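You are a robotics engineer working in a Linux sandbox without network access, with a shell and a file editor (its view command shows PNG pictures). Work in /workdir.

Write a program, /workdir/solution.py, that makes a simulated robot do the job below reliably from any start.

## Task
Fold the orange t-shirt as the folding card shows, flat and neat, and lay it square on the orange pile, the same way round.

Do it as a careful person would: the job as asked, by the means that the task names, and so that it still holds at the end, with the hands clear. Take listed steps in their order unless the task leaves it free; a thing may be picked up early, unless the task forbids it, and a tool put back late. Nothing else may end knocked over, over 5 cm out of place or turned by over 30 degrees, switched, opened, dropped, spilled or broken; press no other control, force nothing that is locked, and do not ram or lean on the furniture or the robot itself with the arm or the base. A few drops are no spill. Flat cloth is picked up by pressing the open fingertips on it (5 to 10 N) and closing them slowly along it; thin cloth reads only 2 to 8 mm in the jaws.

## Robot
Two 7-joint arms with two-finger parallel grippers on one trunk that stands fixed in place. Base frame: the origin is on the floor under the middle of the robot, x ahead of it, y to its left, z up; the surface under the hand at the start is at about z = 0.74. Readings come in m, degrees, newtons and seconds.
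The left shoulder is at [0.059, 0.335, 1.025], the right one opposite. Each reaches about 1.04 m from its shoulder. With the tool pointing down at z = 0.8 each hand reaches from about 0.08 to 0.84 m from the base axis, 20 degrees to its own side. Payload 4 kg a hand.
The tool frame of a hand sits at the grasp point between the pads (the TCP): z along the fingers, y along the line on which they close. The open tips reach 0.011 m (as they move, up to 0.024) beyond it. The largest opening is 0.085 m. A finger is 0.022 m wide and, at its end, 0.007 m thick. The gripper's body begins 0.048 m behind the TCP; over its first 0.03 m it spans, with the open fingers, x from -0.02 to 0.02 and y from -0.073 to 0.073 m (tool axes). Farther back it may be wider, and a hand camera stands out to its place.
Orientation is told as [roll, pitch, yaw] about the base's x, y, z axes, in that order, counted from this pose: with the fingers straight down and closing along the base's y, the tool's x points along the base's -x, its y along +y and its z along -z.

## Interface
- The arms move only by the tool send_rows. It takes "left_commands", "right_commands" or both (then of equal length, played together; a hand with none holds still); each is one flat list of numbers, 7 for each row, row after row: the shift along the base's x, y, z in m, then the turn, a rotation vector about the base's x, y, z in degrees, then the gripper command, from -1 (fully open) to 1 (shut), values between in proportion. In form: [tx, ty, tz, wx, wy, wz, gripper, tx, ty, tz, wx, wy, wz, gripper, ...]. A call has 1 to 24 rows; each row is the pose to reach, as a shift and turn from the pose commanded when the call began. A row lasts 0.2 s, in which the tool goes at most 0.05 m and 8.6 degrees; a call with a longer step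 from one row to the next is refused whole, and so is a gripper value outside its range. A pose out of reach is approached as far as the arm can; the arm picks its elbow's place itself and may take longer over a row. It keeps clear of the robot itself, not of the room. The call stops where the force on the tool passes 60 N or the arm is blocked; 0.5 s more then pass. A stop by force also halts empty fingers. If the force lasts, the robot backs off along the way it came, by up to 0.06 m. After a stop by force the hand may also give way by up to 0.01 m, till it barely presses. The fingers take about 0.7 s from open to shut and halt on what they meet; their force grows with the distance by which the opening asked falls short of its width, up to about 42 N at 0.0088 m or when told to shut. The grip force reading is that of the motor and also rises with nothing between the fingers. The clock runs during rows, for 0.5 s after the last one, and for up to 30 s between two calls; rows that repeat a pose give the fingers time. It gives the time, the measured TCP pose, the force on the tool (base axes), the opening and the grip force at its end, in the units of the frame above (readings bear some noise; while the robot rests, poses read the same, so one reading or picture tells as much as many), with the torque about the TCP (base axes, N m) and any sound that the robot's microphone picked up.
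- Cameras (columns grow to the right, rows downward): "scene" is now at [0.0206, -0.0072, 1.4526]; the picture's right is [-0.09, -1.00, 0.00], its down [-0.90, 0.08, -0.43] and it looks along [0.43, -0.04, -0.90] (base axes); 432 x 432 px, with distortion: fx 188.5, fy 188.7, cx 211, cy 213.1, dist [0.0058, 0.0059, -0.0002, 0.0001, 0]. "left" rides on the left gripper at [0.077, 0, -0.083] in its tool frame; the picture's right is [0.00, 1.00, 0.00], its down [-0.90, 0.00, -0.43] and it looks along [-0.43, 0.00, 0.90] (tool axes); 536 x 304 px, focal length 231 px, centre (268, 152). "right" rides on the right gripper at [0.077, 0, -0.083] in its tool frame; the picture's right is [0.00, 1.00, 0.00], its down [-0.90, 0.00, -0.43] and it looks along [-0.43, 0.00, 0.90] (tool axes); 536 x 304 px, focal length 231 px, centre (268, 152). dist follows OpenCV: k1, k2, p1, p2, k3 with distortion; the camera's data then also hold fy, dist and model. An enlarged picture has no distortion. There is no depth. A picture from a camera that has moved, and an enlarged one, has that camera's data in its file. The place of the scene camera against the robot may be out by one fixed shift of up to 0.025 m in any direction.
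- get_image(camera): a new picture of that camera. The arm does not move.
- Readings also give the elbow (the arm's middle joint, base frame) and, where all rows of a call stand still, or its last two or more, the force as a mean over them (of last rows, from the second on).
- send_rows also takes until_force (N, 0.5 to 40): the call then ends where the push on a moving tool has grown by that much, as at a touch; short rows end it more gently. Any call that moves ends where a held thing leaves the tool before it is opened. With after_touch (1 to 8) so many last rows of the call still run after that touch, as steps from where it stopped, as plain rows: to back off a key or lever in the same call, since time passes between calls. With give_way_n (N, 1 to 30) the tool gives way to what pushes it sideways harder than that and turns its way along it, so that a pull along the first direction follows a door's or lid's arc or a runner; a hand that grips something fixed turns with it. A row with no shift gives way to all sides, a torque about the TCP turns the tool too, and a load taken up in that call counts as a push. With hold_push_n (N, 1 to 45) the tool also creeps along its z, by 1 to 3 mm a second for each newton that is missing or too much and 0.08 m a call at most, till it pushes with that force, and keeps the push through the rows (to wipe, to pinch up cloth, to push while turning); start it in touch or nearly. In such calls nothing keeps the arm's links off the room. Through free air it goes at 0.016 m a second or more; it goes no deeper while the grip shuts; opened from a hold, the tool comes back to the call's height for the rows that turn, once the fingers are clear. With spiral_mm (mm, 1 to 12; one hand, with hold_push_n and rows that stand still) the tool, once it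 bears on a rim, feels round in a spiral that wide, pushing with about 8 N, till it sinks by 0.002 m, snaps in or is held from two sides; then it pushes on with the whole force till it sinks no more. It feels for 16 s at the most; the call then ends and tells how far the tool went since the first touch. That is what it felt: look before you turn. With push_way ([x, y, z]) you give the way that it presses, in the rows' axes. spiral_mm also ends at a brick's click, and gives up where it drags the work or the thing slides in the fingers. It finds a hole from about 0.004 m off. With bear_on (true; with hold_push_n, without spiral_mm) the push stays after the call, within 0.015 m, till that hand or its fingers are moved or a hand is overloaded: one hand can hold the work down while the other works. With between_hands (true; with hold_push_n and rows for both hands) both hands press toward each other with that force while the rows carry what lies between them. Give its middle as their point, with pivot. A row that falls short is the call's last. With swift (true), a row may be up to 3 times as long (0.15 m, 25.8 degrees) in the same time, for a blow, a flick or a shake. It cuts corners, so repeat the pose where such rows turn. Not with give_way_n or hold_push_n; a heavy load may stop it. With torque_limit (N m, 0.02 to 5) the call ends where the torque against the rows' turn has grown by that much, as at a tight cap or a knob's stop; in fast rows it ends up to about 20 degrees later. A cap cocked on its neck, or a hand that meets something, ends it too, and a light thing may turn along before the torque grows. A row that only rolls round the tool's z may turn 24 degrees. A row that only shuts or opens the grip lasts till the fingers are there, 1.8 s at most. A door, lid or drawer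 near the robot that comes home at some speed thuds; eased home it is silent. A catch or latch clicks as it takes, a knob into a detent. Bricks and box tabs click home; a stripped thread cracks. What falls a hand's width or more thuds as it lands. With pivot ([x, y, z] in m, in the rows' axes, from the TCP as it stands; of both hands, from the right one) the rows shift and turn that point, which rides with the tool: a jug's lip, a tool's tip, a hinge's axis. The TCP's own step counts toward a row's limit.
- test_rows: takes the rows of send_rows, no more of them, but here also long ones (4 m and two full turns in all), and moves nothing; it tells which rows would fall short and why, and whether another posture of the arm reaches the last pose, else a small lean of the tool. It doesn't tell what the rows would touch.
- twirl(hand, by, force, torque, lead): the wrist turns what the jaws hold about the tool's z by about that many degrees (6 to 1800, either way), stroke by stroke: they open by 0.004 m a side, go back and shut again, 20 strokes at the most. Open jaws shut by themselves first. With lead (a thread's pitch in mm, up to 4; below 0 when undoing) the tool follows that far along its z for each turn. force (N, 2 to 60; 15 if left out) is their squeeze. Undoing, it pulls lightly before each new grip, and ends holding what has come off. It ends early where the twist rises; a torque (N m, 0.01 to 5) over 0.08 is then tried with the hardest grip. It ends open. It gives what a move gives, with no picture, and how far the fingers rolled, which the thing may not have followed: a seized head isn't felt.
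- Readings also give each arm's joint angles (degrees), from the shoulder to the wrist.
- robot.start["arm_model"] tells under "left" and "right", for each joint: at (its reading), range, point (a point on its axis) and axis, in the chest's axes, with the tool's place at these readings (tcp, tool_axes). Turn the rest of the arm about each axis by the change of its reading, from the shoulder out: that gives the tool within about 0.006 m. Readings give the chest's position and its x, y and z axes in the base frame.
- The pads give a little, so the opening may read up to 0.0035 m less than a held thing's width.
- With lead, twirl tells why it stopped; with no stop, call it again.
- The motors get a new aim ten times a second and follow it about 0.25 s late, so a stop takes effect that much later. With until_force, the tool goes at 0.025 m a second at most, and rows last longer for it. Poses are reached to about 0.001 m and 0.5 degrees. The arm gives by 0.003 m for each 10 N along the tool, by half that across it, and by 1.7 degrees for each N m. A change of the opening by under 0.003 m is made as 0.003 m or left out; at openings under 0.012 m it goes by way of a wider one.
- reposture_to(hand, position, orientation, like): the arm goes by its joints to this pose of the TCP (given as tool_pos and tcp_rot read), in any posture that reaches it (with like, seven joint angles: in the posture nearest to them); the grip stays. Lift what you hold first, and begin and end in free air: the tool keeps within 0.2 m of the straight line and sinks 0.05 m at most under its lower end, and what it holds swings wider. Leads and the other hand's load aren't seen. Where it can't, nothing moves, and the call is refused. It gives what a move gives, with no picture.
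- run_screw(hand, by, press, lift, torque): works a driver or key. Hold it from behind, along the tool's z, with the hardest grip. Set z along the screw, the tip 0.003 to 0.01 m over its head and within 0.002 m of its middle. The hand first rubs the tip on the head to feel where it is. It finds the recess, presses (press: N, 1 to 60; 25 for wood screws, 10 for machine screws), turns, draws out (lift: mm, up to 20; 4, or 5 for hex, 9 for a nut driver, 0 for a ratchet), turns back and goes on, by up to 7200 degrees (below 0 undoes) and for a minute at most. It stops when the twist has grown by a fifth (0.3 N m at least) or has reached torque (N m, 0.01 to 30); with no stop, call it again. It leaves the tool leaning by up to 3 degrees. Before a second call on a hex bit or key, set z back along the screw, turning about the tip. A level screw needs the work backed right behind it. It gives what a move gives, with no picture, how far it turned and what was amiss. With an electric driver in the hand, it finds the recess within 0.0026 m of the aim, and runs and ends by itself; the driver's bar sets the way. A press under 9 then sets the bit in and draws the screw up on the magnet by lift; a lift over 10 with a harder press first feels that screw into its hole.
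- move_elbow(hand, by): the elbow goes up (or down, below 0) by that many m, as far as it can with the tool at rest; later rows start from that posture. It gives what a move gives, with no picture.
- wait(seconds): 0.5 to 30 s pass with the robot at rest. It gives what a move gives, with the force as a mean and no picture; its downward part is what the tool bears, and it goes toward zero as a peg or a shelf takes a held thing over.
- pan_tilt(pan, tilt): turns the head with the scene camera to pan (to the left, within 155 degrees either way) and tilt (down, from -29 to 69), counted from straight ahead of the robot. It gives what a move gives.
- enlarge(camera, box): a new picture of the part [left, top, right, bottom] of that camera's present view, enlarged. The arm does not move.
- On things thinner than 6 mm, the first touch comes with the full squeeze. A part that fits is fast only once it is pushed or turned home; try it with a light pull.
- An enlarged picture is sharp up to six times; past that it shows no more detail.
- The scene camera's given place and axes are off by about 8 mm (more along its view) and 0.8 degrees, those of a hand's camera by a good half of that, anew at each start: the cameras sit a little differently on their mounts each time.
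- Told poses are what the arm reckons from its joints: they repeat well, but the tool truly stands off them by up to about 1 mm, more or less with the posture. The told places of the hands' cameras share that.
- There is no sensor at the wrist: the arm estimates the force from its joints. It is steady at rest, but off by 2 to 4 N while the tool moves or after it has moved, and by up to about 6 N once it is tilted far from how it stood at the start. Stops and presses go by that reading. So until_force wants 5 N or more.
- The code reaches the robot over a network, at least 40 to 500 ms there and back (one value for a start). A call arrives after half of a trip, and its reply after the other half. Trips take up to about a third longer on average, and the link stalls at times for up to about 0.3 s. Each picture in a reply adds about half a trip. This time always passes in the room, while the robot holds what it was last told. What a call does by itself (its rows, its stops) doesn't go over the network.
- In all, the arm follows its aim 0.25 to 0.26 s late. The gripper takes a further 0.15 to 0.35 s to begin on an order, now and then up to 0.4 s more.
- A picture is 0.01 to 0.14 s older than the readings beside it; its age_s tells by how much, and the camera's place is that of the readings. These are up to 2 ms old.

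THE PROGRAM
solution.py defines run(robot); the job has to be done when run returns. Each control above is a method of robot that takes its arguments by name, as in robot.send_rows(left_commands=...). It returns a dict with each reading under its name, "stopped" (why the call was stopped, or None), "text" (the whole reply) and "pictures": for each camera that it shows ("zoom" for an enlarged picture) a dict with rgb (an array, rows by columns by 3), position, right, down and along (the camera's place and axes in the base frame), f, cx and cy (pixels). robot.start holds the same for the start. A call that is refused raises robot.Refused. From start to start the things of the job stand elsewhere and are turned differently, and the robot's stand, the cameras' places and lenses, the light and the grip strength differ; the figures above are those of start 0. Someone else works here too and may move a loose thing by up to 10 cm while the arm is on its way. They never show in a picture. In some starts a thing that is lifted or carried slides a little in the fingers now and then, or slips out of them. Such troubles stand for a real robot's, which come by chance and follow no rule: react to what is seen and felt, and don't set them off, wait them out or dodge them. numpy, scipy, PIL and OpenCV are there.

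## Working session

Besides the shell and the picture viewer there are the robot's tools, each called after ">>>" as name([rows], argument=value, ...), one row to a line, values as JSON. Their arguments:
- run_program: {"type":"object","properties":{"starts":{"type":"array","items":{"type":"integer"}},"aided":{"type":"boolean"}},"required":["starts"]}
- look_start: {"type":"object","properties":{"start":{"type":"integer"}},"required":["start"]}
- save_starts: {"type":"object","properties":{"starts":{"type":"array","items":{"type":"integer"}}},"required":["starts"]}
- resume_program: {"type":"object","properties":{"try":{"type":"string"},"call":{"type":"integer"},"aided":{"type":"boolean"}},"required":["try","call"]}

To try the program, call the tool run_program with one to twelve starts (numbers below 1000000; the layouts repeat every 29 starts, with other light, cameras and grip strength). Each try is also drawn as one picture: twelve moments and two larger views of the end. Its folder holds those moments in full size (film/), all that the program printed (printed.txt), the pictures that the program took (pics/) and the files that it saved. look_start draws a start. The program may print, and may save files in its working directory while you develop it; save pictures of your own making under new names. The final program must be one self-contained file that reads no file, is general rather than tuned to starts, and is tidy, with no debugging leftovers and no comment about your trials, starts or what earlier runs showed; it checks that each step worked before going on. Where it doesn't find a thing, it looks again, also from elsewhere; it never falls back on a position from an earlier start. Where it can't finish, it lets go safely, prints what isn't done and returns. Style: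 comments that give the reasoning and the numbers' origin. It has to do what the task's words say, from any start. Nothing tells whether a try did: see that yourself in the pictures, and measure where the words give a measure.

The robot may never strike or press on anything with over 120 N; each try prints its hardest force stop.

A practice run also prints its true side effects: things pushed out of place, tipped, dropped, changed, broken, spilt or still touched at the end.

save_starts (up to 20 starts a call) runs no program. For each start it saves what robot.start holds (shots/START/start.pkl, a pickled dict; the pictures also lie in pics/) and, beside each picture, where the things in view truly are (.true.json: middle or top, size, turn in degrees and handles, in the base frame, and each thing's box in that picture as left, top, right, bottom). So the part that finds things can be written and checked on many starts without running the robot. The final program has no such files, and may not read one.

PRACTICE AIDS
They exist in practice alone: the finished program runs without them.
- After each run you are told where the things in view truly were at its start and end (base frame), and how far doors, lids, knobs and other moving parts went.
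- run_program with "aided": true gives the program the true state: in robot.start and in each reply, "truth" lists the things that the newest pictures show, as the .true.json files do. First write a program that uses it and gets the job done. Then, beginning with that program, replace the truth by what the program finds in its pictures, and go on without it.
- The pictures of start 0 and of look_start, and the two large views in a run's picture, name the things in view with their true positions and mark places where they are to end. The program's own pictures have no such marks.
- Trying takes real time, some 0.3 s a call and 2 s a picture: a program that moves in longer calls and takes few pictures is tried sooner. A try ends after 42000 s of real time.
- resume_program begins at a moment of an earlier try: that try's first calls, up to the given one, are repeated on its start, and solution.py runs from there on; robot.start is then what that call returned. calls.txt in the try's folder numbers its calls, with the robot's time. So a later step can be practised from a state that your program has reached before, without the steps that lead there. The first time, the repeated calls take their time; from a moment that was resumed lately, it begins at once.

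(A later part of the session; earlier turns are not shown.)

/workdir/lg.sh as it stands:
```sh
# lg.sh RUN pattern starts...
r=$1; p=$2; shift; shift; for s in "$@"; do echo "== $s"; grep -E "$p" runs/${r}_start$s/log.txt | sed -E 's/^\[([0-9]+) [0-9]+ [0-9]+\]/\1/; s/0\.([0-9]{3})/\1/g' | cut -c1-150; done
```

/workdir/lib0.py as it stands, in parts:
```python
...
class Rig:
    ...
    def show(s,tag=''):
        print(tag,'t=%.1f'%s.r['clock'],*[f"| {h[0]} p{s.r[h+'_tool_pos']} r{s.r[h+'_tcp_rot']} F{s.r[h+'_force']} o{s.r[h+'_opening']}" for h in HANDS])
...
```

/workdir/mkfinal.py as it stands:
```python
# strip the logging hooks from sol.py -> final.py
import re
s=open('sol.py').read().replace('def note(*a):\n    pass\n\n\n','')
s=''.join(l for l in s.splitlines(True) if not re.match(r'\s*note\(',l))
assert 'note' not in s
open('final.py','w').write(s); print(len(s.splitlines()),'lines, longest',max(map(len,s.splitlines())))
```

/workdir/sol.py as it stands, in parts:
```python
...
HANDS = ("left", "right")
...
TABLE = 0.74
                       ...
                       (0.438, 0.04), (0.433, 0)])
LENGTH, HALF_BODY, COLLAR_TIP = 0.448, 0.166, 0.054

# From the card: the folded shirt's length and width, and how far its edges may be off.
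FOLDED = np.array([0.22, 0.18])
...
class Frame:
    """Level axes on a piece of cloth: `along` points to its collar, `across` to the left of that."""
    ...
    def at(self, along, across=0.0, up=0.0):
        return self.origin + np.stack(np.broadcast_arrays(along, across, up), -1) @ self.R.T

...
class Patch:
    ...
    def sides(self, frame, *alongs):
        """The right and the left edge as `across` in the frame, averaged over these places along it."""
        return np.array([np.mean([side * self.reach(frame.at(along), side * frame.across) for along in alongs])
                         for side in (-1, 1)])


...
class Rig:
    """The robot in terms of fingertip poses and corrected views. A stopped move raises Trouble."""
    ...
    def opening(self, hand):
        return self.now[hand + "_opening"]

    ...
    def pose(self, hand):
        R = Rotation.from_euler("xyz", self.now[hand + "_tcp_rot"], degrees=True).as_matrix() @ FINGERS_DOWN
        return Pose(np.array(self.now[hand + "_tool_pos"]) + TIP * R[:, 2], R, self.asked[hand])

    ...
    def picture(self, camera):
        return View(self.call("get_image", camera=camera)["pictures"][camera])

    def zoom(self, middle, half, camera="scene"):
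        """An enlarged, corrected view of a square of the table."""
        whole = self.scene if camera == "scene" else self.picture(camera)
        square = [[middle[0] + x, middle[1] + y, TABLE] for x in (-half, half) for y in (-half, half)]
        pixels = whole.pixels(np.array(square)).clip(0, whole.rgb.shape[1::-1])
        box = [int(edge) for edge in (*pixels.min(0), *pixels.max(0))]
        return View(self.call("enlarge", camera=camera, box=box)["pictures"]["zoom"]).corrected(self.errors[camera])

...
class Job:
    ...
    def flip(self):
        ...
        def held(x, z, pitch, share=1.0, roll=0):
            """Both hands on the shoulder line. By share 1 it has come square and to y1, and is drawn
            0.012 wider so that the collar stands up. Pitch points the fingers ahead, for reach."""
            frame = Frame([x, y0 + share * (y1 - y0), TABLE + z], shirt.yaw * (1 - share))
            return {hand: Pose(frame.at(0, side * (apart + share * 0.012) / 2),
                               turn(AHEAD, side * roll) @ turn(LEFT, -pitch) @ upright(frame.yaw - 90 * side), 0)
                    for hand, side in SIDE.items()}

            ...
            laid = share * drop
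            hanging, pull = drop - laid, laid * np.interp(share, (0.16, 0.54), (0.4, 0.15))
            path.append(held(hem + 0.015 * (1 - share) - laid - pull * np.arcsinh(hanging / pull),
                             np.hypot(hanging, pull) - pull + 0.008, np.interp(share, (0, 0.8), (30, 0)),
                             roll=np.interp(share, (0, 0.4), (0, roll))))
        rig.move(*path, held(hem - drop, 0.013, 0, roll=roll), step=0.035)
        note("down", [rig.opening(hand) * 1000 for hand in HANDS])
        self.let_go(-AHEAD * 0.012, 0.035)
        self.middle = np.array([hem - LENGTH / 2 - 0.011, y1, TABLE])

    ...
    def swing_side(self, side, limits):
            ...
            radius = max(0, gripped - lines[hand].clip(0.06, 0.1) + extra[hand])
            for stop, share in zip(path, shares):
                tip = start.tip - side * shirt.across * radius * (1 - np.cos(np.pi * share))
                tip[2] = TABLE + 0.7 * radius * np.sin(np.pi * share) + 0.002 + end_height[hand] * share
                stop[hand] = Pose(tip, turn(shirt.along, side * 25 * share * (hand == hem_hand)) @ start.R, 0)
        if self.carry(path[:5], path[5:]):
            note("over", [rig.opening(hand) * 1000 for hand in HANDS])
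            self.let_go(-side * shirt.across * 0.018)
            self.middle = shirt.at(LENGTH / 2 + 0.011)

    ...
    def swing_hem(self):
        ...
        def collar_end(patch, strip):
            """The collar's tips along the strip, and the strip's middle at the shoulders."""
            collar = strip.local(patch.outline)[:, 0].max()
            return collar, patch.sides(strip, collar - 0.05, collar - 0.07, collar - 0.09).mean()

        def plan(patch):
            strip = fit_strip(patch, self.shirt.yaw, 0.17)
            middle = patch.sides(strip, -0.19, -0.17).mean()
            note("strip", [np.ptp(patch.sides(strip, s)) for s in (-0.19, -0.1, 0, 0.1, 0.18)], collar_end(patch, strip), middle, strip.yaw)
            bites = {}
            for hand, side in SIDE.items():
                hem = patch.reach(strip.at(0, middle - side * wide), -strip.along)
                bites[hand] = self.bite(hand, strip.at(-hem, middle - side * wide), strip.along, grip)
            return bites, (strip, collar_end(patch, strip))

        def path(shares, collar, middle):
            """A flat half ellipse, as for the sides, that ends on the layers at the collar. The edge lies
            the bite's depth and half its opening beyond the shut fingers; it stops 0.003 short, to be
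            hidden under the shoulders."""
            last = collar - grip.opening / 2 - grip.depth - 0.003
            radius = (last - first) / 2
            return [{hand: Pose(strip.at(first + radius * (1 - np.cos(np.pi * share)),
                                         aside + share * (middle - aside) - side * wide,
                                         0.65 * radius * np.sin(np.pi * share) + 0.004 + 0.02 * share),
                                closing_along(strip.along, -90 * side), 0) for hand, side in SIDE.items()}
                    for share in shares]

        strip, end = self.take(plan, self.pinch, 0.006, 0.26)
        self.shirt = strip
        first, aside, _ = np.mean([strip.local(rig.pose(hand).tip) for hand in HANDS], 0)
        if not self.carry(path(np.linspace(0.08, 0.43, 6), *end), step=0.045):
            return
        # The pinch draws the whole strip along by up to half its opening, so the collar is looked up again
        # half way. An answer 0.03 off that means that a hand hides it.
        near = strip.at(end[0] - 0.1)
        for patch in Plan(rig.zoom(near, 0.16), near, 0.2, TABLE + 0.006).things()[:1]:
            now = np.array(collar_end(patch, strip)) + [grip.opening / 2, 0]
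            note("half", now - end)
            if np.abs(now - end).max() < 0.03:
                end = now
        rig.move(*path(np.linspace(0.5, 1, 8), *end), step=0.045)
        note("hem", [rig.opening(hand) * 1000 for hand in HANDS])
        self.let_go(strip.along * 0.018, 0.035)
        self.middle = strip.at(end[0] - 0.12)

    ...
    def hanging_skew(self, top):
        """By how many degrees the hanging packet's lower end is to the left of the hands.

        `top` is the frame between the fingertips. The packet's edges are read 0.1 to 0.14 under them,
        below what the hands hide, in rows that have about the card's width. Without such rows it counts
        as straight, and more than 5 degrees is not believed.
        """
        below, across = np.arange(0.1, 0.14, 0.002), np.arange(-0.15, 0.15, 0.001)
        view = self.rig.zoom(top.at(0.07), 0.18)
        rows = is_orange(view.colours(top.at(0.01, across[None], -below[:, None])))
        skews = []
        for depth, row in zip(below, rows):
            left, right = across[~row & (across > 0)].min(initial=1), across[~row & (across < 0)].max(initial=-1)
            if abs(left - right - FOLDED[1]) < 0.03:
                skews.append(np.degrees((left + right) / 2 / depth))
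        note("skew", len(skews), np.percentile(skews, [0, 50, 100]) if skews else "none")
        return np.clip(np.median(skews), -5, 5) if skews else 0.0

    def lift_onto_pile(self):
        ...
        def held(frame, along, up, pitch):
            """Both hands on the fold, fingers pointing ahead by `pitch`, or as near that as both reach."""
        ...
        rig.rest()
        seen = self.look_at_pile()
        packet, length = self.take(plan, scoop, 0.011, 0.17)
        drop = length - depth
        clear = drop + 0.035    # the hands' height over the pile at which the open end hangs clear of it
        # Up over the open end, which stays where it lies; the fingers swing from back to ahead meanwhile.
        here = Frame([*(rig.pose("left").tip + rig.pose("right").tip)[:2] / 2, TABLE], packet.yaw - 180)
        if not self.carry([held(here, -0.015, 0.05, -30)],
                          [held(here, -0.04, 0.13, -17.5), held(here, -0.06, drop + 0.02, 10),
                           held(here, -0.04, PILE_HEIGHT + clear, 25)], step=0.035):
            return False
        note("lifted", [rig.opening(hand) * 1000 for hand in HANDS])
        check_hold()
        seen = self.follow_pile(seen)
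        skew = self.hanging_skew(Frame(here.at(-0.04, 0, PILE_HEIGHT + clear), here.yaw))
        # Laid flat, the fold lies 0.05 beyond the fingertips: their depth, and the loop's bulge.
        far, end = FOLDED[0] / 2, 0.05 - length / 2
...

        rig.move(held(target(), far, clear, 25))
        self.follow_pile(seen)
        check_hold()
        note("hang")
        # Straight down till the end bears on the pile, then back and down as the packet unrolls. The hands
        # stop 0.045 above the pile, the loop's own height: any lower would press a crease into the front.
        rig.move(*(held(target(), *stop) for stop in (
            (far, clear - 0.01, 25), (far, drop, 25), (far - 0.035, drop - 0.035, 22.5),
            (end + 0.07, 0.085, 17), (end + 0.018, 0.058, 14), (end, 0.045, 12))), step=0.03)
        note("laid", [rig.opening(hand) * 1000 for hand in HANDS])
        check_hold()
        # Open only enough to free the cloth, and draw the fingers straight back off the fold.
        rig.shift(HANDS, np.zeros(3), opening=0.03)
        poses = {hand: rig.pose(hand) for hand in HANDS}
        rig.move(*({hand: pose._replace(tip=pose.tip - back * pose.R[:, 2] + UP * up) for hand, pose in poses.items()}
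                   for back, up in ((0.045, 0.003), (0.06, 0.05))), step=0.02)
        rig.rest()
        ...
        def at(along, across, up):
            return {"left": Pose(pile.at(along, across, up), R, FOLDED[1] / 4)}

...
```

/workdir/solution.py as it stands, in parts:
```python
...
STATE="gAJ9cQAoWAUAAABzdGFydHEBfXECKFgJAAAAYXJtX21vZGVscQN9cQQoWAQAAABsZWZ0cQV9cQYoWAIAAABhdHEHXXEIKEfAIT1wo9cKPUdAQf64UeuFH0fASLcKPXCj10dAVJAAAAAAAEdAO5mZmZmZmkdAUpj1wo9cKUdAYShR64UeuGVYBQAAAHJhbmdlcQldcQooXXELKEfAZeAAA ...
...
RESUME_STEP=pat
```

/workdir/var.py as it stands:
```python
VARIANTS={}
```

```bash
cd /workdir && python3 - <<'E'
s=open('sol.py').read()
def rep(a,b):
    global s
    assert s.count(a)==1,(s.count(a),a); s=s.replace(a,b)
rep("LENGTH, HALF_BODY, COLLAR_TIP = 0.448, 0.166, 0.054\n","LENGTH, HALF_BODY, COLLAR_TIP = 0.448, 0.166, 0.054\nCENTROID = 0.235    # that outline's centre of area, from the hem\n")
rep("hem - LENGTH / 2 - 0.011, y1","hem - CENTROID, y1")
rep("shirt.at(LENGTH / 2 + 0.011)","shirt.at(CENTROID)")
rep('''            return collar, patch.sides(strip, collar - 0.05, collar - 0.07, collar - 0.09).mean()''',
    '''            return np.array([collar, patch.sides(strip, collar - 0.05, collar - 0.07, collar - 0.09).mean()])''')
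rep('''            return bites, (strip, collar_end(patch, strip))
''','''            # Shutting, the fingers draw the whole strip back by about half their opening.
            return bites, (strip, collar_end(patch, strip) - [grip.opening / 2, 0])
''')
rep('''            """A flat half ellipse, as for the sides, that ends on the layers at the collar. The edge lies
            the bite's depth and half its opening beyond the shut fingers; it stops 0.003 short, to be
            hidden under the shoulders."""
            last = collar - grip.opening / 2 - grip.depth - 0.003
''','''            """A flat half ellipse, as for the sides, that ends on the layers at the collar. The hem's edge
            lies the bite's depth beyond the fingers, and stops 0.003 short so as not to show."""
            last = collar - grip.depth - 0.003
''')
rep('''        # The pinch draws the whole strip along by up to half its opening, so the collar is looked up again
        # half way. An answer 0.03 off that means that a hand hides it.
        near = strip.at(end[0] - 0.1)
''','''        # Half way, see where the collar truly is by now. An answer 0.03 off means that a hand hides it.
        near = strip.at(end[0] - 0.085)
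''')
rep("now = np.array(collar_end(patch, strip)) + [grip.opening / 2, 0]","now = collar_end(patch, strip)")
rep("self.middle = strip.at(end[0] - 0.12)","self.middle = strip.at(end[0] - FOLDED[0] / 2)")
rep("held(here, -0.04, 0.13, -17.5)","held(here, -0.04, 0.13, -20)")
rep("drop - 0.035, 22.5)","drop - 0.035, 20)")
rep("(end + 0.07, 0.085, 17), (end + 0.018, 0.058, 14), (end, 0.045, 12)","(end + 0.07, 0.085, 15), (end + 0.018, 0.058, 15), (end, 0.045, 10)")
rep("self.rig.zoom(top.at(0.07), 0.18)","self.rig.zoom(top.at(0.1), 0.18)    # the table behind it, as the scene camera sees it")
open('sol.py','w').write(s)
E
cp dev.py dev_old.py; cat > dev.py <<'E'

# ---- practice overlay
import time, pickle
T0=time.time(); JOB=None; LOG=[]
class Stop(BaseException): pass
def fmt(x):
    if isinstance(x,str): return x
    a=np.asarray(x,float)
    return ' '.join('%.3f'%v if abs(v)<1 else '%.1f'%v for v in a.ravel())
def true_pile():
    t=TP[0]; return Frame([*t['centre'][:2],0.782],(t['yaw']+270)%360-180)
TP=[None]
def note(*a):
    rig=JOB.rig; line=' '.join(fmt(x) for x in a)
    if a[0]=='unpatted': rig.zoom(JOB.pile_middle,0.17)
    t=truth()
    if a[0] in ('flipped','strip','packet') and t: line+=' top '+fmt(t['top_z'])
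    if a[0]=='pile' and truth('folded orange t-shirt'): TP[0]=truth('folded orange t-shirt'); line+=' | true '+fmt([*true_pile().origin[:2],true_pile().yaw])
    if a[0] in ('result','unpatted') and t and TP[0]:
        L=true_pile().local; line+='\n[%d 0 0] done '%CALLS[0]+' '.join(fmt(x) for x in (t['top_z'],'neck',L(np.array(t['neck'])),'corners',L(np.array(t['corners']))[:,:2]))
    LOG.append('[%d %.0f %.0f] %s'%(CALLS[0],rig.now['clock'],time.time()-T0,line))
    if a[0]=='shirt': pickle.dump(rig.errors,open('errors.pkl','wb'))
    if a[0] in ('skew','hang') and t and TP[0]:
        l,r=(rig.pose(h).tip for h in HANDS); d=l-r; L=Frame((l+r)/2,np.degrees(np.arctan2(d[1],d[0]))-90).local
        LOG.append('[%d 0 0] t%s neck %s hem %s'%(CALLS[0],a[0],fmt(L(np.array(t['neck']))),fmt(L(np.array(t['own_corners'][:2])))))
    open('log.txt','w').write('\n'.join(LOG)+'\n')
def truth(name='orange t-shirt'):
    ts=[t for t in JOB.rig.now.get('truth',[]) if t['name']==name]
    return max(ts,key=lambda t:t['centre'][2]) if ts else None
CALLS=[0]; _call=Rig.call
def call(self,name,**k):
    CALLS[0]+=1; return _call(self,name,**k)
Rig.call=call
_search=Job.search
def search(self):
    global JOB
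    JOB=self; _search(self)
Job.search=search
_run=run
def run(robot):
    global JOB
    if robot.start['clock']>5:
        import base64
        st=pickle.loads(base64.b64decode(STATE)); start=dict(st['start']); start.update({k:v for k,v in robot.start.items()})
        class R:
            def __getattr__(s,k): return start if k=='start' else getattr(robot,k)
        JOB=job=Job(R()); job.rig.errors=st['errors']; job.rig.scene=job.rig.picture('scene'); job.rig.asked={h:0.04 for h in HANDS}
        job.middle=np.array(truth()['centre']); job.pile_middle=np.array(truth('folded orange t-shirt')['centre']); job.shirt=Frame([0,0,TABLE],181)
        try: RESUME_STEP(job); job.rig.zoom(job.pile_middle,0.17)
        except Trouble as t: print('TROUBLE',t)
        print('\n'.join(LOG)); return
    _run(robot)
    JOB.rig.zoom(JOB.pile_middle if JOB.pile else np.array([0.5,0.1,0]),0.17 if JOB.pile else 0.45)
E
: > var.py; python3 mkfinal.py; cp final.py solution.py; python3 fake.py 0 3 6 16 17 20 22 23; cat sol.py dev.py > solution.py; python3 fake.py 22; cut -c1-140 log.txt | tail -12
```

```text
1093 lines, longest 118
The shirt is folded and lies square on its pile.
0 miny -0.388 gap 0.111 j7 158 t 159 pinches 5 cam 0.143 (4, 3) 
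The shirt is folded and lies square on its pile.
3 miny -0.409 gap 0.106 j7 172 t 164 pinches 5 cam 0.143 (5, 3) (4, False, (1, 1), [[0.16, 0.13, 1.38], [0.17, -0.0, 1.1], [0.17, -0.0, 0.88]], [[0.13, -0.16, 1.41], [0.18, -0.11, 1.1], [0.18, -0.11, 0.88]])
The shirt is folded and lies square on its pile.
6 miny -0.384 gap 0.116 j7 175 t 169 pinches 5 cam 0.143 (4, 3) 
The shirt is folded and lies square on its pile.
16 miny -0.387 gap 0.116 j7 161 t 165 pinches 5 cam 0.143 (4, 3)  r@5:0.011 q[67 74 35 32 31  6 17]
The shirt is folded and lies square on its pile.
17 miny -0.394 gap 0.116 j7 162 t 156 pinches 5 cam 0.143 (4, 3) 
The shirt is folded and lies square on its pile.
20 miny -0.385 gap 0.116 j7 172 t 167 pinches 5 cam 0.143 (4, 3) 
The shirt is folded and lies square on its pile.
22 miny -0.399 gap 0.116 j7 157 t 167 pinches 6 cam 0.143 (6, 3) 
The shirt is folded and lies square on its pile.
23 miny -0.395 gap 0.116 j7 169 t 161 pinches 5 cam 0.143 (4, 3) 
The shirt is folded and lies square on its pile.
22 miny -0.399 gap 0.116 j7 157 t 167 pinches 6 cam 0.143 (6, 3) 
[79 103 3] packet 0.178 0.225 0.108 0.107 180.5 top 0.749
[83 111 4] pinch 4.0 4.0
[85 115 4] lifted 4.0 4.0
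[87 115 4] skew 1.0 1.6 1.6 1.6
[87 0 0] tskew neck 0.350 -0.051 -0.255 hem -0.091 0.096 -0.255 -0.076 -0.238 -0.255
[89 117 4] hang
[89 0 0] thang neck 0.184 -0.330 -0.256 hem -0.258 -0.186 -0.256 -0.241 -0.519 -0.256
[90 120 4] laid 4.0 4.0
[95 131 4] unpatted
[95 0 0] done 0.749 neck 0.284 -0.340 -0.040 corners -0.153 -0.183 -0.147 -0.516 0.200 -0.594 0.190 -0.090
[124 167 4] result -0.113 -0.094 0.113 0.093 print -0.030 -0.000
[124 0 0] done 0.749 neck 0.284 -0.340 -0.040 corners -0.153 -0.183 -0.147 -0.516 0.200 -0.594 0.190 -0.090
```

>>> run_program(starts=[145,146,147,148,149,150,151,152,153,154,155,156], aided=true)

```text
start 145: the program ran to its end; ended at 252 s after 116 calls; force stops 0; side effects: none; picture: runs/027_start145/film.png
truly, at the start (base frame, m): orange t-shirt middle [0.521, 0.037, 0.742], its own corners (two of the hem, then the upper outer ends) [[0.282, 0.193, 0.742], [0.298, -0.14, 0.742], [0.648, -0.209, 0.743], [0.623, 0.294, 0.742]], the middle of its top edge [0.724, 0.047, 0.742], 100% lying open; folding card middle [0.845, 0.199, 0.873], turned -87.0 degrees; folded orange t-shirt middle [0.463, 0.46, 0.771], turned -121.0 degrees; folded orange t-shirt middle [0.471, 0.463, 0.75], turned -123.0 degrees
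truly, at the end (base frame, m): orange t-shirt middle [0.455, 0.469, 0.792], its own corners (two of the hem, then the upper outer ends) [[0.54, 0.453, 0.79], [0.511, 0.4, 0.789], [0.505, 0.493, 0.791], [0.465, 0.42, 0.795]], the middle of its top edge [0.564, 0.413, 0.783], 29% lying open; folded orange t-shirt middle [0.463, 0.46, 0.771], turned -121.0 degrees; folded orange t-shirt middle [0.471, 0.463, 0.75], turned -123.0 degrees; folding card middle [0.845, 0.199, 0.873], turned -87.0 degrees
The shirt is folded and lies square on its pile.

start 146: the program ran to its end; ended at 256 s after 127 calls; force stops 0; side effects: none; picture: runs/027_start146/film.png
truly, at the start (base frame, m): orange t-shirt middle [0.46, -0.145, 0.742], its own corners (two of the hem, then the upper outer ends) [[0.211, -0.007, 0.742], [0.25, -0.338, 0.742], [0.604, -0.382, 0.743], [0.545, 0.119, 0.743]], the middle of its top edge [0.662, -0.121, 0.742], 100% lying open; folded orange t-shirt middle [0.509, 0.36, 0.771], turned -90.0 degrees; folded orange t-shirt middle [0.519, 0.363, 0.75], turned -92.0 degrees; folding card middle [0.793, 0.041, 0.873], turned -90.0 degrees
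truly, at the end (base frame, m): orange t-shirt middle [0.501, 0.379, 0.793], its own corners (two of the hem, then the upper outer ends) [[0.597, 0.432, 0.787], [0.595, 0.345, 0.788], [0.511, 0.416, 0.791], [0.532, 0.343, 0.795]], the middle of its top edge [0.612, 0.404, 0.783], 27% lying open; folded orange t-shirt middle [0.509, 0.36, 0.771], turned -90.0 degrees; folded orange t-shirt middle [0.519, 0.363, 0.75], turned -92.0 degrees; folding card middle [0.793, 0.041, 0.873], turned -90.0 degrees
Not done: have it lie square on the pile (the shirt lies 34 mm off the pile's edges).

start 147: the program ran to its end; ended at 243 s after 116 calls; force stops 0; side effects: none; picture: runs/027_start147/film.png
truly, at the start (base frame, m): orange t-shirt middle [0.463, -0.078, 0.742], its own corners (two of the hem, then the upper outer ends) [[0.223, 0.077, 0.742], [0.24, -0.256, 0.742], [0.59, -0.324, 0.743], [0.565, 0.18, 0.743]], the middle of its top edge [0.666, -0.067, 0.742], 100% lying open; folded orange t-shirt middle [0.49, 0.355, 0.771], turned -114.0 degrees; folded orange t-shirt middle [0.499, 0.36, 0.75], turned -116.0 degrees; folding card middle [0.786, 0.146, 0.873], turned -88.0 degrees
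truly, at the end (base frame, m): orange t-shirt middle [0.482, 0.365, 0.792], its own corners (two of the hem, then the upper outer ends) [[0.572, 0.361, 0.787], [0.548, 0.297, 0.788], [0.517, 0.382, 0.791], [0.495, 0.323, 0.798]], the middle of its top edge [0.597, 0.318, 0.783], 29% lying open; folded orange t-shirt middle [0.49, 0.355, 0.771], turned -114.0 degrees; folded orange t-shirt middle [0.499, 0.36, 0.75], turned -116.0 degrees; folding card middle [0.786, 0.146, 0.873], turned -88.0 degrees
The shirt is folded and lies square on its pile.

start 148: the program ran to its end; ended at 252 s after 117 calls; force stops 0; side effects: none; picture: runs/027_start148/film.png
truly, at the start (base frame, m): orange t-shirt middle [0.45, -0.003, 0.742], its own corners (two of the hem, then the upper outer ends) [[0.216, 0.16, 0.742], [0.222, -0.173, 0.742], [0.569, -0.253, 0.743], [0.56, 0.252, 0.743]], the middle of its top edge [0.653, 0.001, 0.742], 100% lying open; folded orange t-shirt middle [0.368, 0.358, 0.771], turned -98.0 degrees; folded orange t-shirt middle [0.378, 0.354, 0.75], turned -100.0 degrees; folding card middle [0.792, 0.228, 0.873], turned -86.0 degrees
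truly, at the end (base frame, m): orange t-shirt middle [0.358, 0.367, 0.793], its own corners (two of the hem, then the upper outer ends) [[0.453, 0.388, 0.79], [0.452, 0.331, 0.788], [0.385, 0.4, 0.792], [0.388, 0.345, 0.794]], the middle of its top edge [0.475, 0.363, 0.783], 27% lying open; folded orange t-shirt middle [0.368, 0.358, 0.771], turned -98.0 degrees; folded orange t-shirt middle [0.378, 0.354, 0.75], turned -100.0 degrees; folding card middle [0.792, 0.228, 0.873], turned -86.0 degrees
The shirt is folded and lies square on its pile.

start 149: the program ran to its end; ended at 223 s after 119 calls; force stops 0; side effects: none; picture: runs/027_start149/film.png
truly, at the start (base frame, m): orange t-shirt middle [0.46, 0.084, 0.742], its own corners (two of the hem, then the upper outer ends) [[0.219, 0.237, 0.742], [0.239, -0.096, 0.742], [0.59, -0.161, 0.743], [0.559, 0.343, 0.743]], the middle of its top edge [0.663, 0.096, 0.742], 100% lying open; folding card middle [0.783, 0.234, 0.873], turned -92.0 degrees; folded orange t-shirt middle [0.377, 0.449, 0.771], turned -108.0 degrees; folded orange t-shirt middle [0.387, 0.45, 0.75], turned -110.0 degrees
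truly, at the end (base frame, m): orange t-shirt middle [0.361, 0.456, 0.794], its own corners (two of the hem, then the upper outer ends) [[0.452, 0.458, 0.789], [0.429, 0.411, 0.79], [0.392, 0.468, 0.79], [0.403, 0.444, 0.792]], the middle of its top edge [0.477, 0.427, 0.783], 27% lying open; folded orange t-shirt middle [0.377, 0.449, 0.771], turned -108.0 degrees; folded orange t-shirt middle [0.387, 0.45, 0.75], turned -110.0 degrees; folding card middle [0.783, 0.234, 0.873], turned -92.0 degrees
The shirt is folded and lies square on its pile.

start 150: the program ran to its end; ended at 230 s after 117 calls; force stops 0; side effects: none; picture: runs/027_start150/film.png
truly, at the start (base frame, m): orange t-shirt middle [0.476, -0.013, 0.742], its own corners (two of the hem, then the upper outer ends) [[0.235, 0.14, 0.742], [0.255, -0.192, 0.742], [0.605, -0.258, 0.743], [0.576, 0.246, 0.743]], the middle of its top edge [0.679, -0.001, 0.742], 100% lying open; folded orange t-shirt middle [0.432, 0.456, 0.771], turned -100.0 degrees; folded orange t-shirt middle [0.442, 0.454, 0.75], turned -103.0 degrees; folding card middle [0.811, 0.218, 0.873], turned -90.0 degrees
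truly, at the end (base frame, m): orange t-shirt middle [0.417, 0.461, 0.792], its own corners (two of the hem, then the upper outer ends) [[0.52, 0.49, 0.787], [0.504, 0.418, 0.789], [0.455, 0.471, 0.787], [0.437, 0.431, 0.794]], the middle of its top edge [0.532, 0.44, 0.783], 27% lying open; folded orange t-shirt middle [0.432, 0.456, 0.771], turned -100.0 degrees; folded orange t-shirt middle [0.442, 0.454, 0.75], turned -103.0 degrees; folding card middle [0.811, 0.218, 0.873], turned -90.0 degrees
The shirt is folded and lies square on its pile.

start 151: the program ran to its end; ended at 246 s after 116 calls; force stops 0; side effects: none; picture: runs/027_start151/film.png
truly, at the start (base frame, m): orange t-shirt middle [0.439, 0.003, 0.742], its own corners (two of the hem, then the upper outer ends) [[0.199, 0.157, 0.742], [0.217, -0.176, 0.742], [0.567, -0.243, 0.743], [0.54, 0.26, 0.743]], the middle of its top edge [0.642, 0.013, 0.742], 100% lying open; folded orange t-shirt middle [0.386, 0.521, 0.771], turned -92.0 degrees; folding card middle [0.808, 0.194, 0.873], turned -90.0 degrees; folded orange t-shirt middle [0.396, 0.522, 0.75], turned -95.0 degrees
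truly, at the end (base frame, m): orange t-shirt middle [0.376, 0.524, 0.793], its own corners (two of the hem, then the upper outer ends) [[0.463, 0.554, 0.788], [0.469, 0.493, 0.786], [0.409, 0.576, 0.791], [0.393, 0.514, 0.798]], the middle of its top edge [0.495, 0.526, 0.783], 28% lying open; folded orange t-shirt middle [0.386, 0.521, 0.771], turned -92.0 degrees; folded orange t-shirt middle [0.396, 0.522, 0.75], turned -95.0 degrees; folding card middle [0.808, 0.194, 0.873], turned -90.0 degrees
The shirt is folded and lies square on its pile.

start 152: the program ran to its end; ended at 268 s after 117 calls; force stops 0; side effects: none; picture: runs/027_start152/film.png
truly, at the start (base frame, m): orange t-shirt middle [0.514, -0.027, 0.742], its own corners (two of the hem, then the upper outer ends) [[0.265, 0.111, 0.742], [0.303, -0.219, 0.742], [0.657, -0.265, 0.743], [0.599, 0.237, 0.743]], the middle of its top edge [0.716, -0.004, 0.742], 100% lying open; folded orange t-shirt middle [0.53, 0.421, 0.771], turned -88.0 degrees; folded orange t-shirt middle [0.541, 0.426, 0.75], turned -90.0 degrees
truly, at the end (base frame, m): orange t-shirt middle [0.526, 0.428, 0.793], its own corners (two of the hem, then the upper outer ends) [[0.616, 0.465, 0.79], [0.615, 0.406, 0.788], [0.547, 0.456, 0.79], [0.567, 0.401, 0.795]], the middle of its top edge [0.646, 0.439, 0.78], 27% lying open; folded orange t-shirt middle [0.53, 0.421, 0.771], turned -88.0 degrees; folded orange t-shirt middle [0.541, 0.426, 0.75], turned -90.0 degrees; folding card middle [0.848, 0.186, 0.873], turned -91.0 degrees
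The shirt is folded and lies square on its pile.

start 153: the program ran to its end; ended at 230 s after 115 calls; force stops 0; side effects: none; picture: runs/027_start153/film.png
truly, at the start (base frame, m): orange t-shirt middle [0.523, -0.084, 0.742], its own corners (two of the hem, then the upper outer ends) [[0.282, 0.068, 0.742], [0.302, -0.264, 0.742], [0.653, -0.329, 0.743], [0.623, 0.174, 0.743]], the middle of its top edge [0.726, -0.072, 0.742], 100% lying open; folded orange t-shirt middle [0.495, 0.34, 0.771], turned -81.0 degrees; folded orange t-shirt middle [0.506, 0.351, 0.75], turned -84.0 degrees; folding card middle [0.847, 0.048, 0.873], turned -93.0 degrees
truly, at the end (base frame, m): orange t-shirt middle [0.474, 0.343, 0.793], its own corners (two of the hem, then the upper outer ends) [[0.563, 0.391, 0.79], [0.572, 0.332, 0.789], [0.485, 0.378, 0.79], [0.513, 0.319, 0.794]], the middle of its top edge [0.59, 0.366, 0.783], 27% lying open; folded orange t-shirt middle [0.495, 0.34, 0.771], turned -81.0 degrees; folded orange t-shirt middle [0.506, 0.351, 0.75], turned -84.0 degrees
The shirt is folded and lies square on its pile.

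start 154: the program ran to its end; ended at 236 s after 118 calls; force stops 0; side effects: none; picture: runs/027_start154/film.png
truly, at the start (base frame, m): orange t-shirt middle [0.519, -0.02, 0.742], its own corners (two of the hem, then the upper outer ends) [[0.273, 0.124, 0.742], [0.304, -0.207, 0.742], [0.657, -0.261, 0.743], [0.61, 0.242, 0.743]], the middle of its top edge [0.721, -0.001, 0.742], 100% lying open; folded orange t-shirt middle [0.459, 0.366, 0.771], turned -81.0 degrees; folded orange t-shirt middle [0.47, 0.377, 0.75], turned -84.0 degrees; folding card middle [0.836, 0.287, 0.873], turned -85.0 degrees
truly, at the end (base frame, m): orange t-shirt middle [0.445, 0.369, 0.793], its own corners (two of the hem, then the upper outer ends) [[0.531, 0.422, 0.789], [0.545, 0.353, 0.787], [0.472, 0.405, 0.79], [0.483, 0.331, 0.795]], the middle of its top edge [0.557, 0.396, 0.783], 27% lying open; folded orange t-shirt middle [0.459, 0.366, 0.771], turned -81.0 degrees; folded orange t-shirt middle [0.47, 0.377, 0.75], turned -84.0 degrees; folding card middle [0.836, 0.287, 0.873], turned -85.0 degrees
The shirt is folded and lies square on its pile.

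start 155: the program ran to its end; ended at 246 s after 117 calls; force stops 0; side effects: none; picture: runs/027_start155/film.png
truly, at the start (base frame, m): orange t-shirt middle [0.477, -0.113, 0.742], its own corners (two of the hem, then the upper outer ends) [[0.232, 0.032, 0.742], [0.261, -0.3, 0.742], [0.614, -0.354, 0.743], [0.568, 0.148, 0.743]], the middle of its top edge [0.679, -0.095, 0.742], 100% lying open; folded orange t-shirt middle [0.469, 0.413, 0.771], turned -81.0 degrees; folding card middle [0.783, 0.125, 0.873], turned -91.0 degrees; folded orange t-shirt middle [0.48, 0.425, 0.75], turned -83.0 degrees
truly, at the end (base frame, m): orange t-shirt middle [0.454, 0.42, 0.793], its own corners (two of the hem, then the upper outer ends) [[0.541, 0.468, 0.787], [0.545, 0.42, 0.788], [0.47, 0.452, 0.79], [0.483, 0.413, 0.794]], the middle of its top edge [0.57, 0.452, 0.783], 27% lying open; folded orange t-shirt middle [0.469, 0.413, 0.771], turned -81.0 degrees; folded orange t-shirt middle [0.48, 0.425, 0.75], turned -83.0 degrees; folding card middle [0.783, 0.125, 0.873], turned -91.0 degrees
The shirt is folded and lies square on its pile.

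start 156: the program ran to its end; ended at 252 s after 118 calls; force stops 0; side effects: none; picture: runs/027_start156/film.png
truly, at the start (base frame, m): orange t-shirt middle [0.466, -0.029, 0.742], its own corners (two of the hem, then the upper outer ends) [[0.24, 0.144, 0.742], [0.23, -0.189, 0.742], [0.573, -0.285, 0.743], [0.588, 0.22, 0.743]], the middle of its top edge [0.669, -0.035, 0.742], 100% lying open; folded orange t-shirt middle [0.368, 0.364, 0.771], turned -95.0 degrees; folded orange t-shirt middle [0.378, 0.362, 0.75], turned -97.0 degrees; folding card middle [0.802, 0.211, 0.873], turned -93.0 degrees
truly, at the end (base frame, m): orange t-shirt middle [0.358, 0.373, 0.793], its own corners (two of the hem, then the upper outer ends) [[0.456, 0.416, 0.788], [0.444, 0.337, 0.788], [0.383, 0.4, 0.789], [0.389, 0.346, 0.794]], the middle of its top edge [0.479, 0.377, 0.783], 28% lying open; folded orange t-shirt middle [0.368, 0.364, 0.771], turned -95.0 degrees; folded orange t-shirt middle [0.378, 0.362, 0.75], turned -97.0 degrees; folding card middle [0.802, 0.211, 0.873], turned -93.0 degrees
The shirt is folded and lies square on its pile.
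```

```bash
cd /workdir && bash lg.sh 027 'skew|thang|done|result|MOVED|LOST|SNAG' $(seq 145 156) | cut -c1-120
```

```text
== 145
78 skew 21.0 275 693 1.1
78 tskew neck 020 015 -185 hem -000 033 -176 004 -020 -168
80 thang neck 030 015 -178 hem 012 034 -176 016 -026 -167
86 done 817 neck 109 013 001 corners -113 -082 102 -073 102 093 -112 084
115 result -117 -095 114 102 print -033 006
115 done 809 neck 111 012 001 corners -113 -081 102 -074 103 092 -112 084
== 146
88 skew 21.0 -7.4 -4.1 -1.6
88 tskew neck 025 024 -184 hem 006 048 -184 005 -022 -187
90 thang neck 019 023 -184 hem -002 048 -184 003 -022 -186
97 done 820 neck 099 044 001 corners -110 086 -084 -087 112 -042 083 121
126 result -116 -090 118 124 print -035 017
126 done 813 neck 103 044 001 corners -114 086 -086 -089 112 -044 083 123
== 147
77 skew 18.0 -14.1 -11.8 -9.6
77 tskew neck 019 012 -186 hem 006 034 -166 005 -034 -167
79 thang neck 017 009 -186 hem 003 032 -165 004 -035 -167
86 done 821 neck 114 010 000 corners -108 -082 098 -081 100 099 -109 093
115 result -118 -090 119 101 print -029 008
115 done 811 neck 113 010 001 corners -109 -084 107 -071 100 099 -112 091
== 148
78 skew 21.0 -13.2 -10.0 -7.6
78 tskew neck 018 012 -185 hem -002 029 -176 001 -024 -175
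80 thang neck 020 010 -185 hem -002 029 -176 002 -025 -174
87 done 815 neck 103 020 001 corners -119 072 -102 -079 108 -060 094 100
116 result -121 -087 117 103 print -037 008
116 done 811 neck 105 020 001 corners -120 073 -104 -079 104 -068 095 099
== 149
79 skew 21.0 -2.3 -1.7 -1.2
79 tskew neck 007 006 -180 hem -005 025 -163 001 -030 -146
81 thang neck 013 007 -181 hem -004 027 -164 002 -031 -147
88 done 817 neck 101 012 001 corners -109 -086 105 -069 077 097 -117 076
118 result -123 -088 116 098 print -035 -001
118 done 812 neck 102 010 001 corners -109 -086 106 -071 079 094 -119 077
== 150
78 skew 21.0 562 1.2 1.6
78 tskew neck 019 010 -181 hem -001 046 -177 001 -020 -169
80 thang neck 014 009 -181 hem -007 046 -177 -003 -022 -169
87 done 818 neck 096 004 002 corners -115 -084 099 -076 095 083 -116 080
116 result -119 -091 113 096 print -040 -005
116 done 809 neck 101 002 001 corners -116 -084 100 -078 096 080 -110 088
== 151
77 skew 21.0 -3.7 -1.6 -955
77 tskew neck 014 005 -188 hem -007 029 -173 001 -022 -170
79 thang neck 026 005 -187 hem 002 030 -175 010 -023 -172
86 done 820 neck 106 010 001 corners -112 076 -096 -093 110 -070 093 098
115 result -117 -097 121 097 print -033 -001
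115 done 811 neck 109 009 001 corners -114 076 -099 -095 106 -080 096 097
== 152
78 skew 21.0 -1.8 -1.6 -1.4
78 tskew neck 027 004 -194 hem -011 029 -184 -007 -022 -181
80 thang neck 039 003 -190 hem 001 030 -185 004 -022 -181
87 done 817 neck 115 016 -001 corners -106 081 -091 -081 120 -060 103 092
116 result -111 -087 124 097 print -027 004
116 done 811 neck 117 014 -002 corners -103 088 -098 -084 121 -062 103 091
== 153
78 skew 21.0 671 843 1.1
78 tskew neck 018 007 -182 hem -003 031 -171 001 -023 -171
80 thang neck 022 006 -180 hem -002 031 -170 001 -025 -170
85 done 816 neck 098 011 002 corners -121 081 -114 -081 100 -064 086 100
114 result -125 -087 111 101 print -045 001
114 done 812 neck 098 011 001 corners -123 081 -116 -081 099 -066 086 099
== 154
79 skew 21.0 -1.3 -1.2 -1.0
79 tskew neck 022 004 -179 hem -003 026 -174 003 -031 -173
81 thang neck 024 001 -181 hem -003 025 -175 004 -031 -173
88 done 815 neck 099 015 001 corners -112 088 -109 -078 100 -071 085 101
117 result -119 -087 115 101 print -041 005
117 done 810 neck 101 014 001 corners -114 087 -110 -078 100 -073 085 102
== 155
79 skew 21.0 -2.0 -1.1 -614
79 tskew neck 021 016 -185 hem -002 032 -173 -001 -012 -170
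81 thang neck 020 015 -184 hem -002 031 -174 -003 -016 -171
87 done 817 neck 104 023 001 corners -116 081 -104 -080 112 -057 090 101
116 result -120 -087 122 106 print -037 006
116 done 811 neck 106 023 001 corners -118 080 -105 -080 113 -058 092 101
== 156
79 skew 21.0 -5.4 -2.9 -1.1
79 tskew neck 021 014 -189 hem 001 050 -187 -005 -025 -172
81 thang neck 028 013 -187 hem 007 053 -186 000 -025 -171
88 done 824 neck 108 023 001 corners -110 087 -101 -087 103 -067 095 101
117 result -117 -092 119 106 print -034 009
117 done 813 neck 109 023 001 corners -114 086 -103 -088 105 -067 095 102
```

```bash
cd /workdir && python3 pick.py 027 $(seq -s, 145 156) skew:0:zoom:-1 4 0.7
```

```text
(no output)
```

View /workdir/v/a.png

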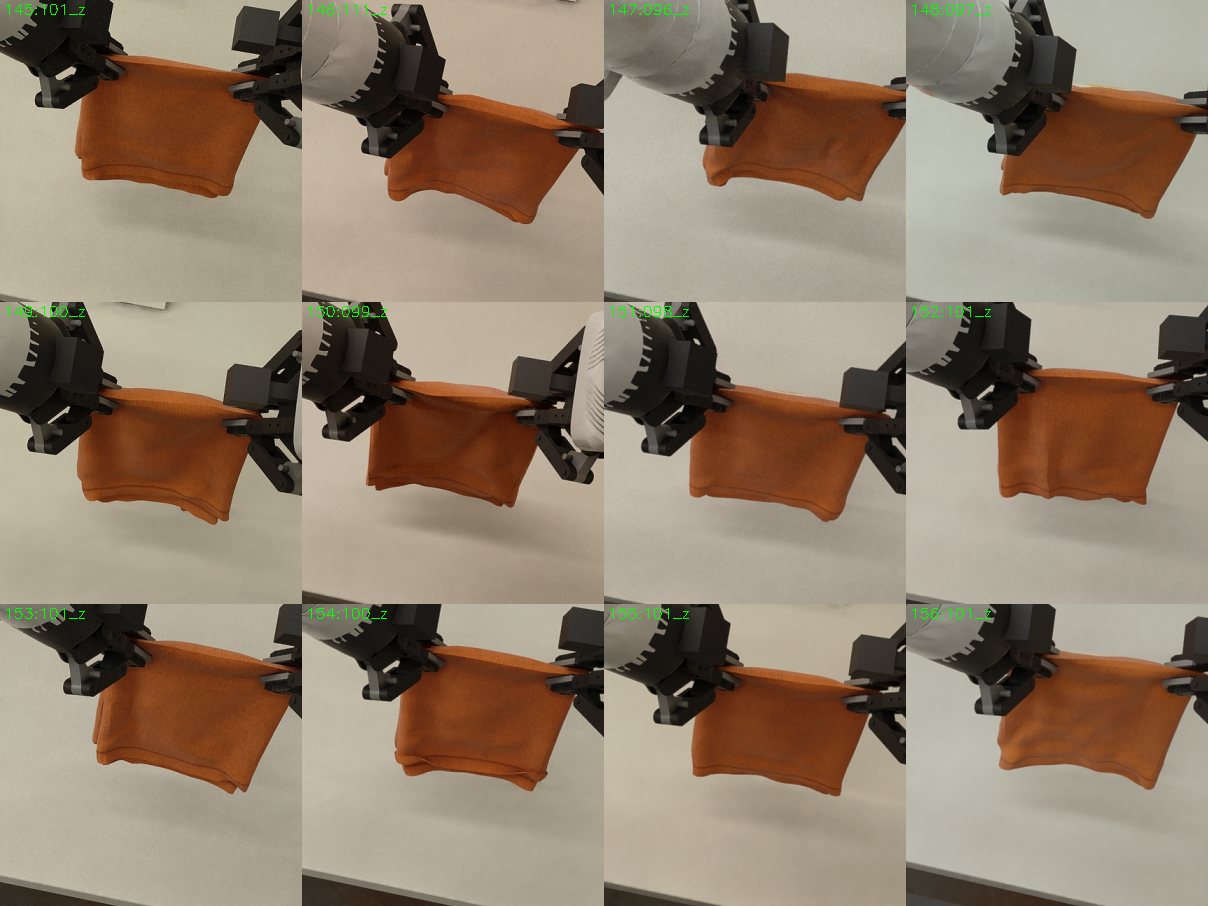

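```bash
cd /workdir && bash lg.sh 027 'pile|packet|strip|flipped' $(seq 145 156) | cut -c1-110 | grep -v '==' | paste - - - - | sed -E 's/\t[0-9]+ /|/g; s/^[0-9]+ //' | cut -c1-260; python3 fin.py 027 $(seq -s, 145 156) 4 -2; python3 -c "
import cv2;a=cv2.imread('/workdir/v/a.png');cv2.imwrite('/workdir/v/a.png',cv2.resize(a,None,fx=0.8,fy=0.8,interpolation=cv2.INTER_AREA))"
```

```text
flipped 691 002 182.8 fit 8.1 19.8 33.2 missing 018 top 766|strip 160 171 172 172 159 223 -001 -001 184.0 top 773|pile 463 462 -30.9 221 | true 463 460 -31.0|packet 170 223 105 105 180.5 top 777
flipped 629 -042 179.7 fit 6.9 32.2 64.2 missing 064 top 784|flipped 630 -028 178.9 fit 6.7 17.9 20.6 missing 017 top 762|strip 170 175 180 179 169 245 -003 001 180.7 top 767|pile 508 362 110 221 | true 509 360 000
packet 178 219 116 118 178.2 top 782|TROUBLE the shirt lies 34 mm off the pile's edges|flipped 632 -063 181.3 fit 5.5 16.8 36.5 missing 018 top 763|strip 168 172 176 179 174 218 -000 001 184.6 top 780
pile 490 356 -23.8 222 | true 490 355 -24.0|packet 179 222 106 109 184.1 top 784|flipped 631 -044 180.9 fit 6.9 15.0 35.0 missing 016 top 761|strip 162 166 167 166 162 223 -001 -001 183.2 top 774
pile 368 358 -7.7 221 | true 368 358 -8.0|packet 168 221 115 111 182.3 top 775|flipped 636 011 179.8 fit 6.4 24.2 49.0 missing 022 top 773|strip 160 173 172 170 161 215 -001 000 183.5 top 773
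pile 376 447 -17.5 220 | true 377 449 -18.0|packet 170 215 106 107 181.6 top 782|flipped 635 008 182.0 fit 8.3 16.4 44.5 missing 014 top 764|strip 167 171 175 173 162 219 000 000 180.2 top 775
pile 430 457 -10.1 220 | true 432 456 -10.0|packet 171 220 114 112 180.9 top 784|flipped 632 -002 180.5 fit 6.6 14.4 30.9 missing 010 top 764|strip 158 173 177 176 165 249 001 -003 183.2 top 774
pile 385 521 -2.2 221 | true 386 521 -2.0|packet 174 222 112 114 181.0 top 776|flipped 687 003 183.2 fit 5.4 15.3 35.2 missing 010 top 765|strip 158 167 168 168 161 225 -001 -001 185.4 top 776
pile 528 422 2.4 220 | true 530 421 2.0|packet 169 224 107 110 185.4 top 780|flipped 688 -056 180.2 fit 5.6 12.4 28.4 missing 009 top 764|strip 164 169 175 174 169 227 -001 -001 180.2 top 775
pile 494 341 8.6 221 | true 495 340 9.0|packet 171 225 103 111 178.2 top 779|flipped 680 -033 180.4 fit 8.0 17.6 37.6 missing 023 top 766|strip 161 169 172 171 165 218 -000 -000 181.8 top 775
pile 458 367 9.0 221 | true 459 366 9.0|packet 169 221 108 112 180.3 top 779|flipped 642 005 180.4 fit 4.4 13.0 31.6 missing 006 top 763|strip 163 168 168 168 165 219 -000 -000 181.2 top 775
pile 467 415 9.4 222 | true 469 413 9.0|packet 168 221 112 115 181.0 top 779|flipped 641 -028 181.4 fit 4.8 15.7 34.3 missing 012 top 761|strip 167 172 176 174 167 221 -001 -001 181.8 top 774
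pile 367 366 -4.5 222 | true 368 364 -5.0|packet 176 222 107 114 183.8 top 778		
```

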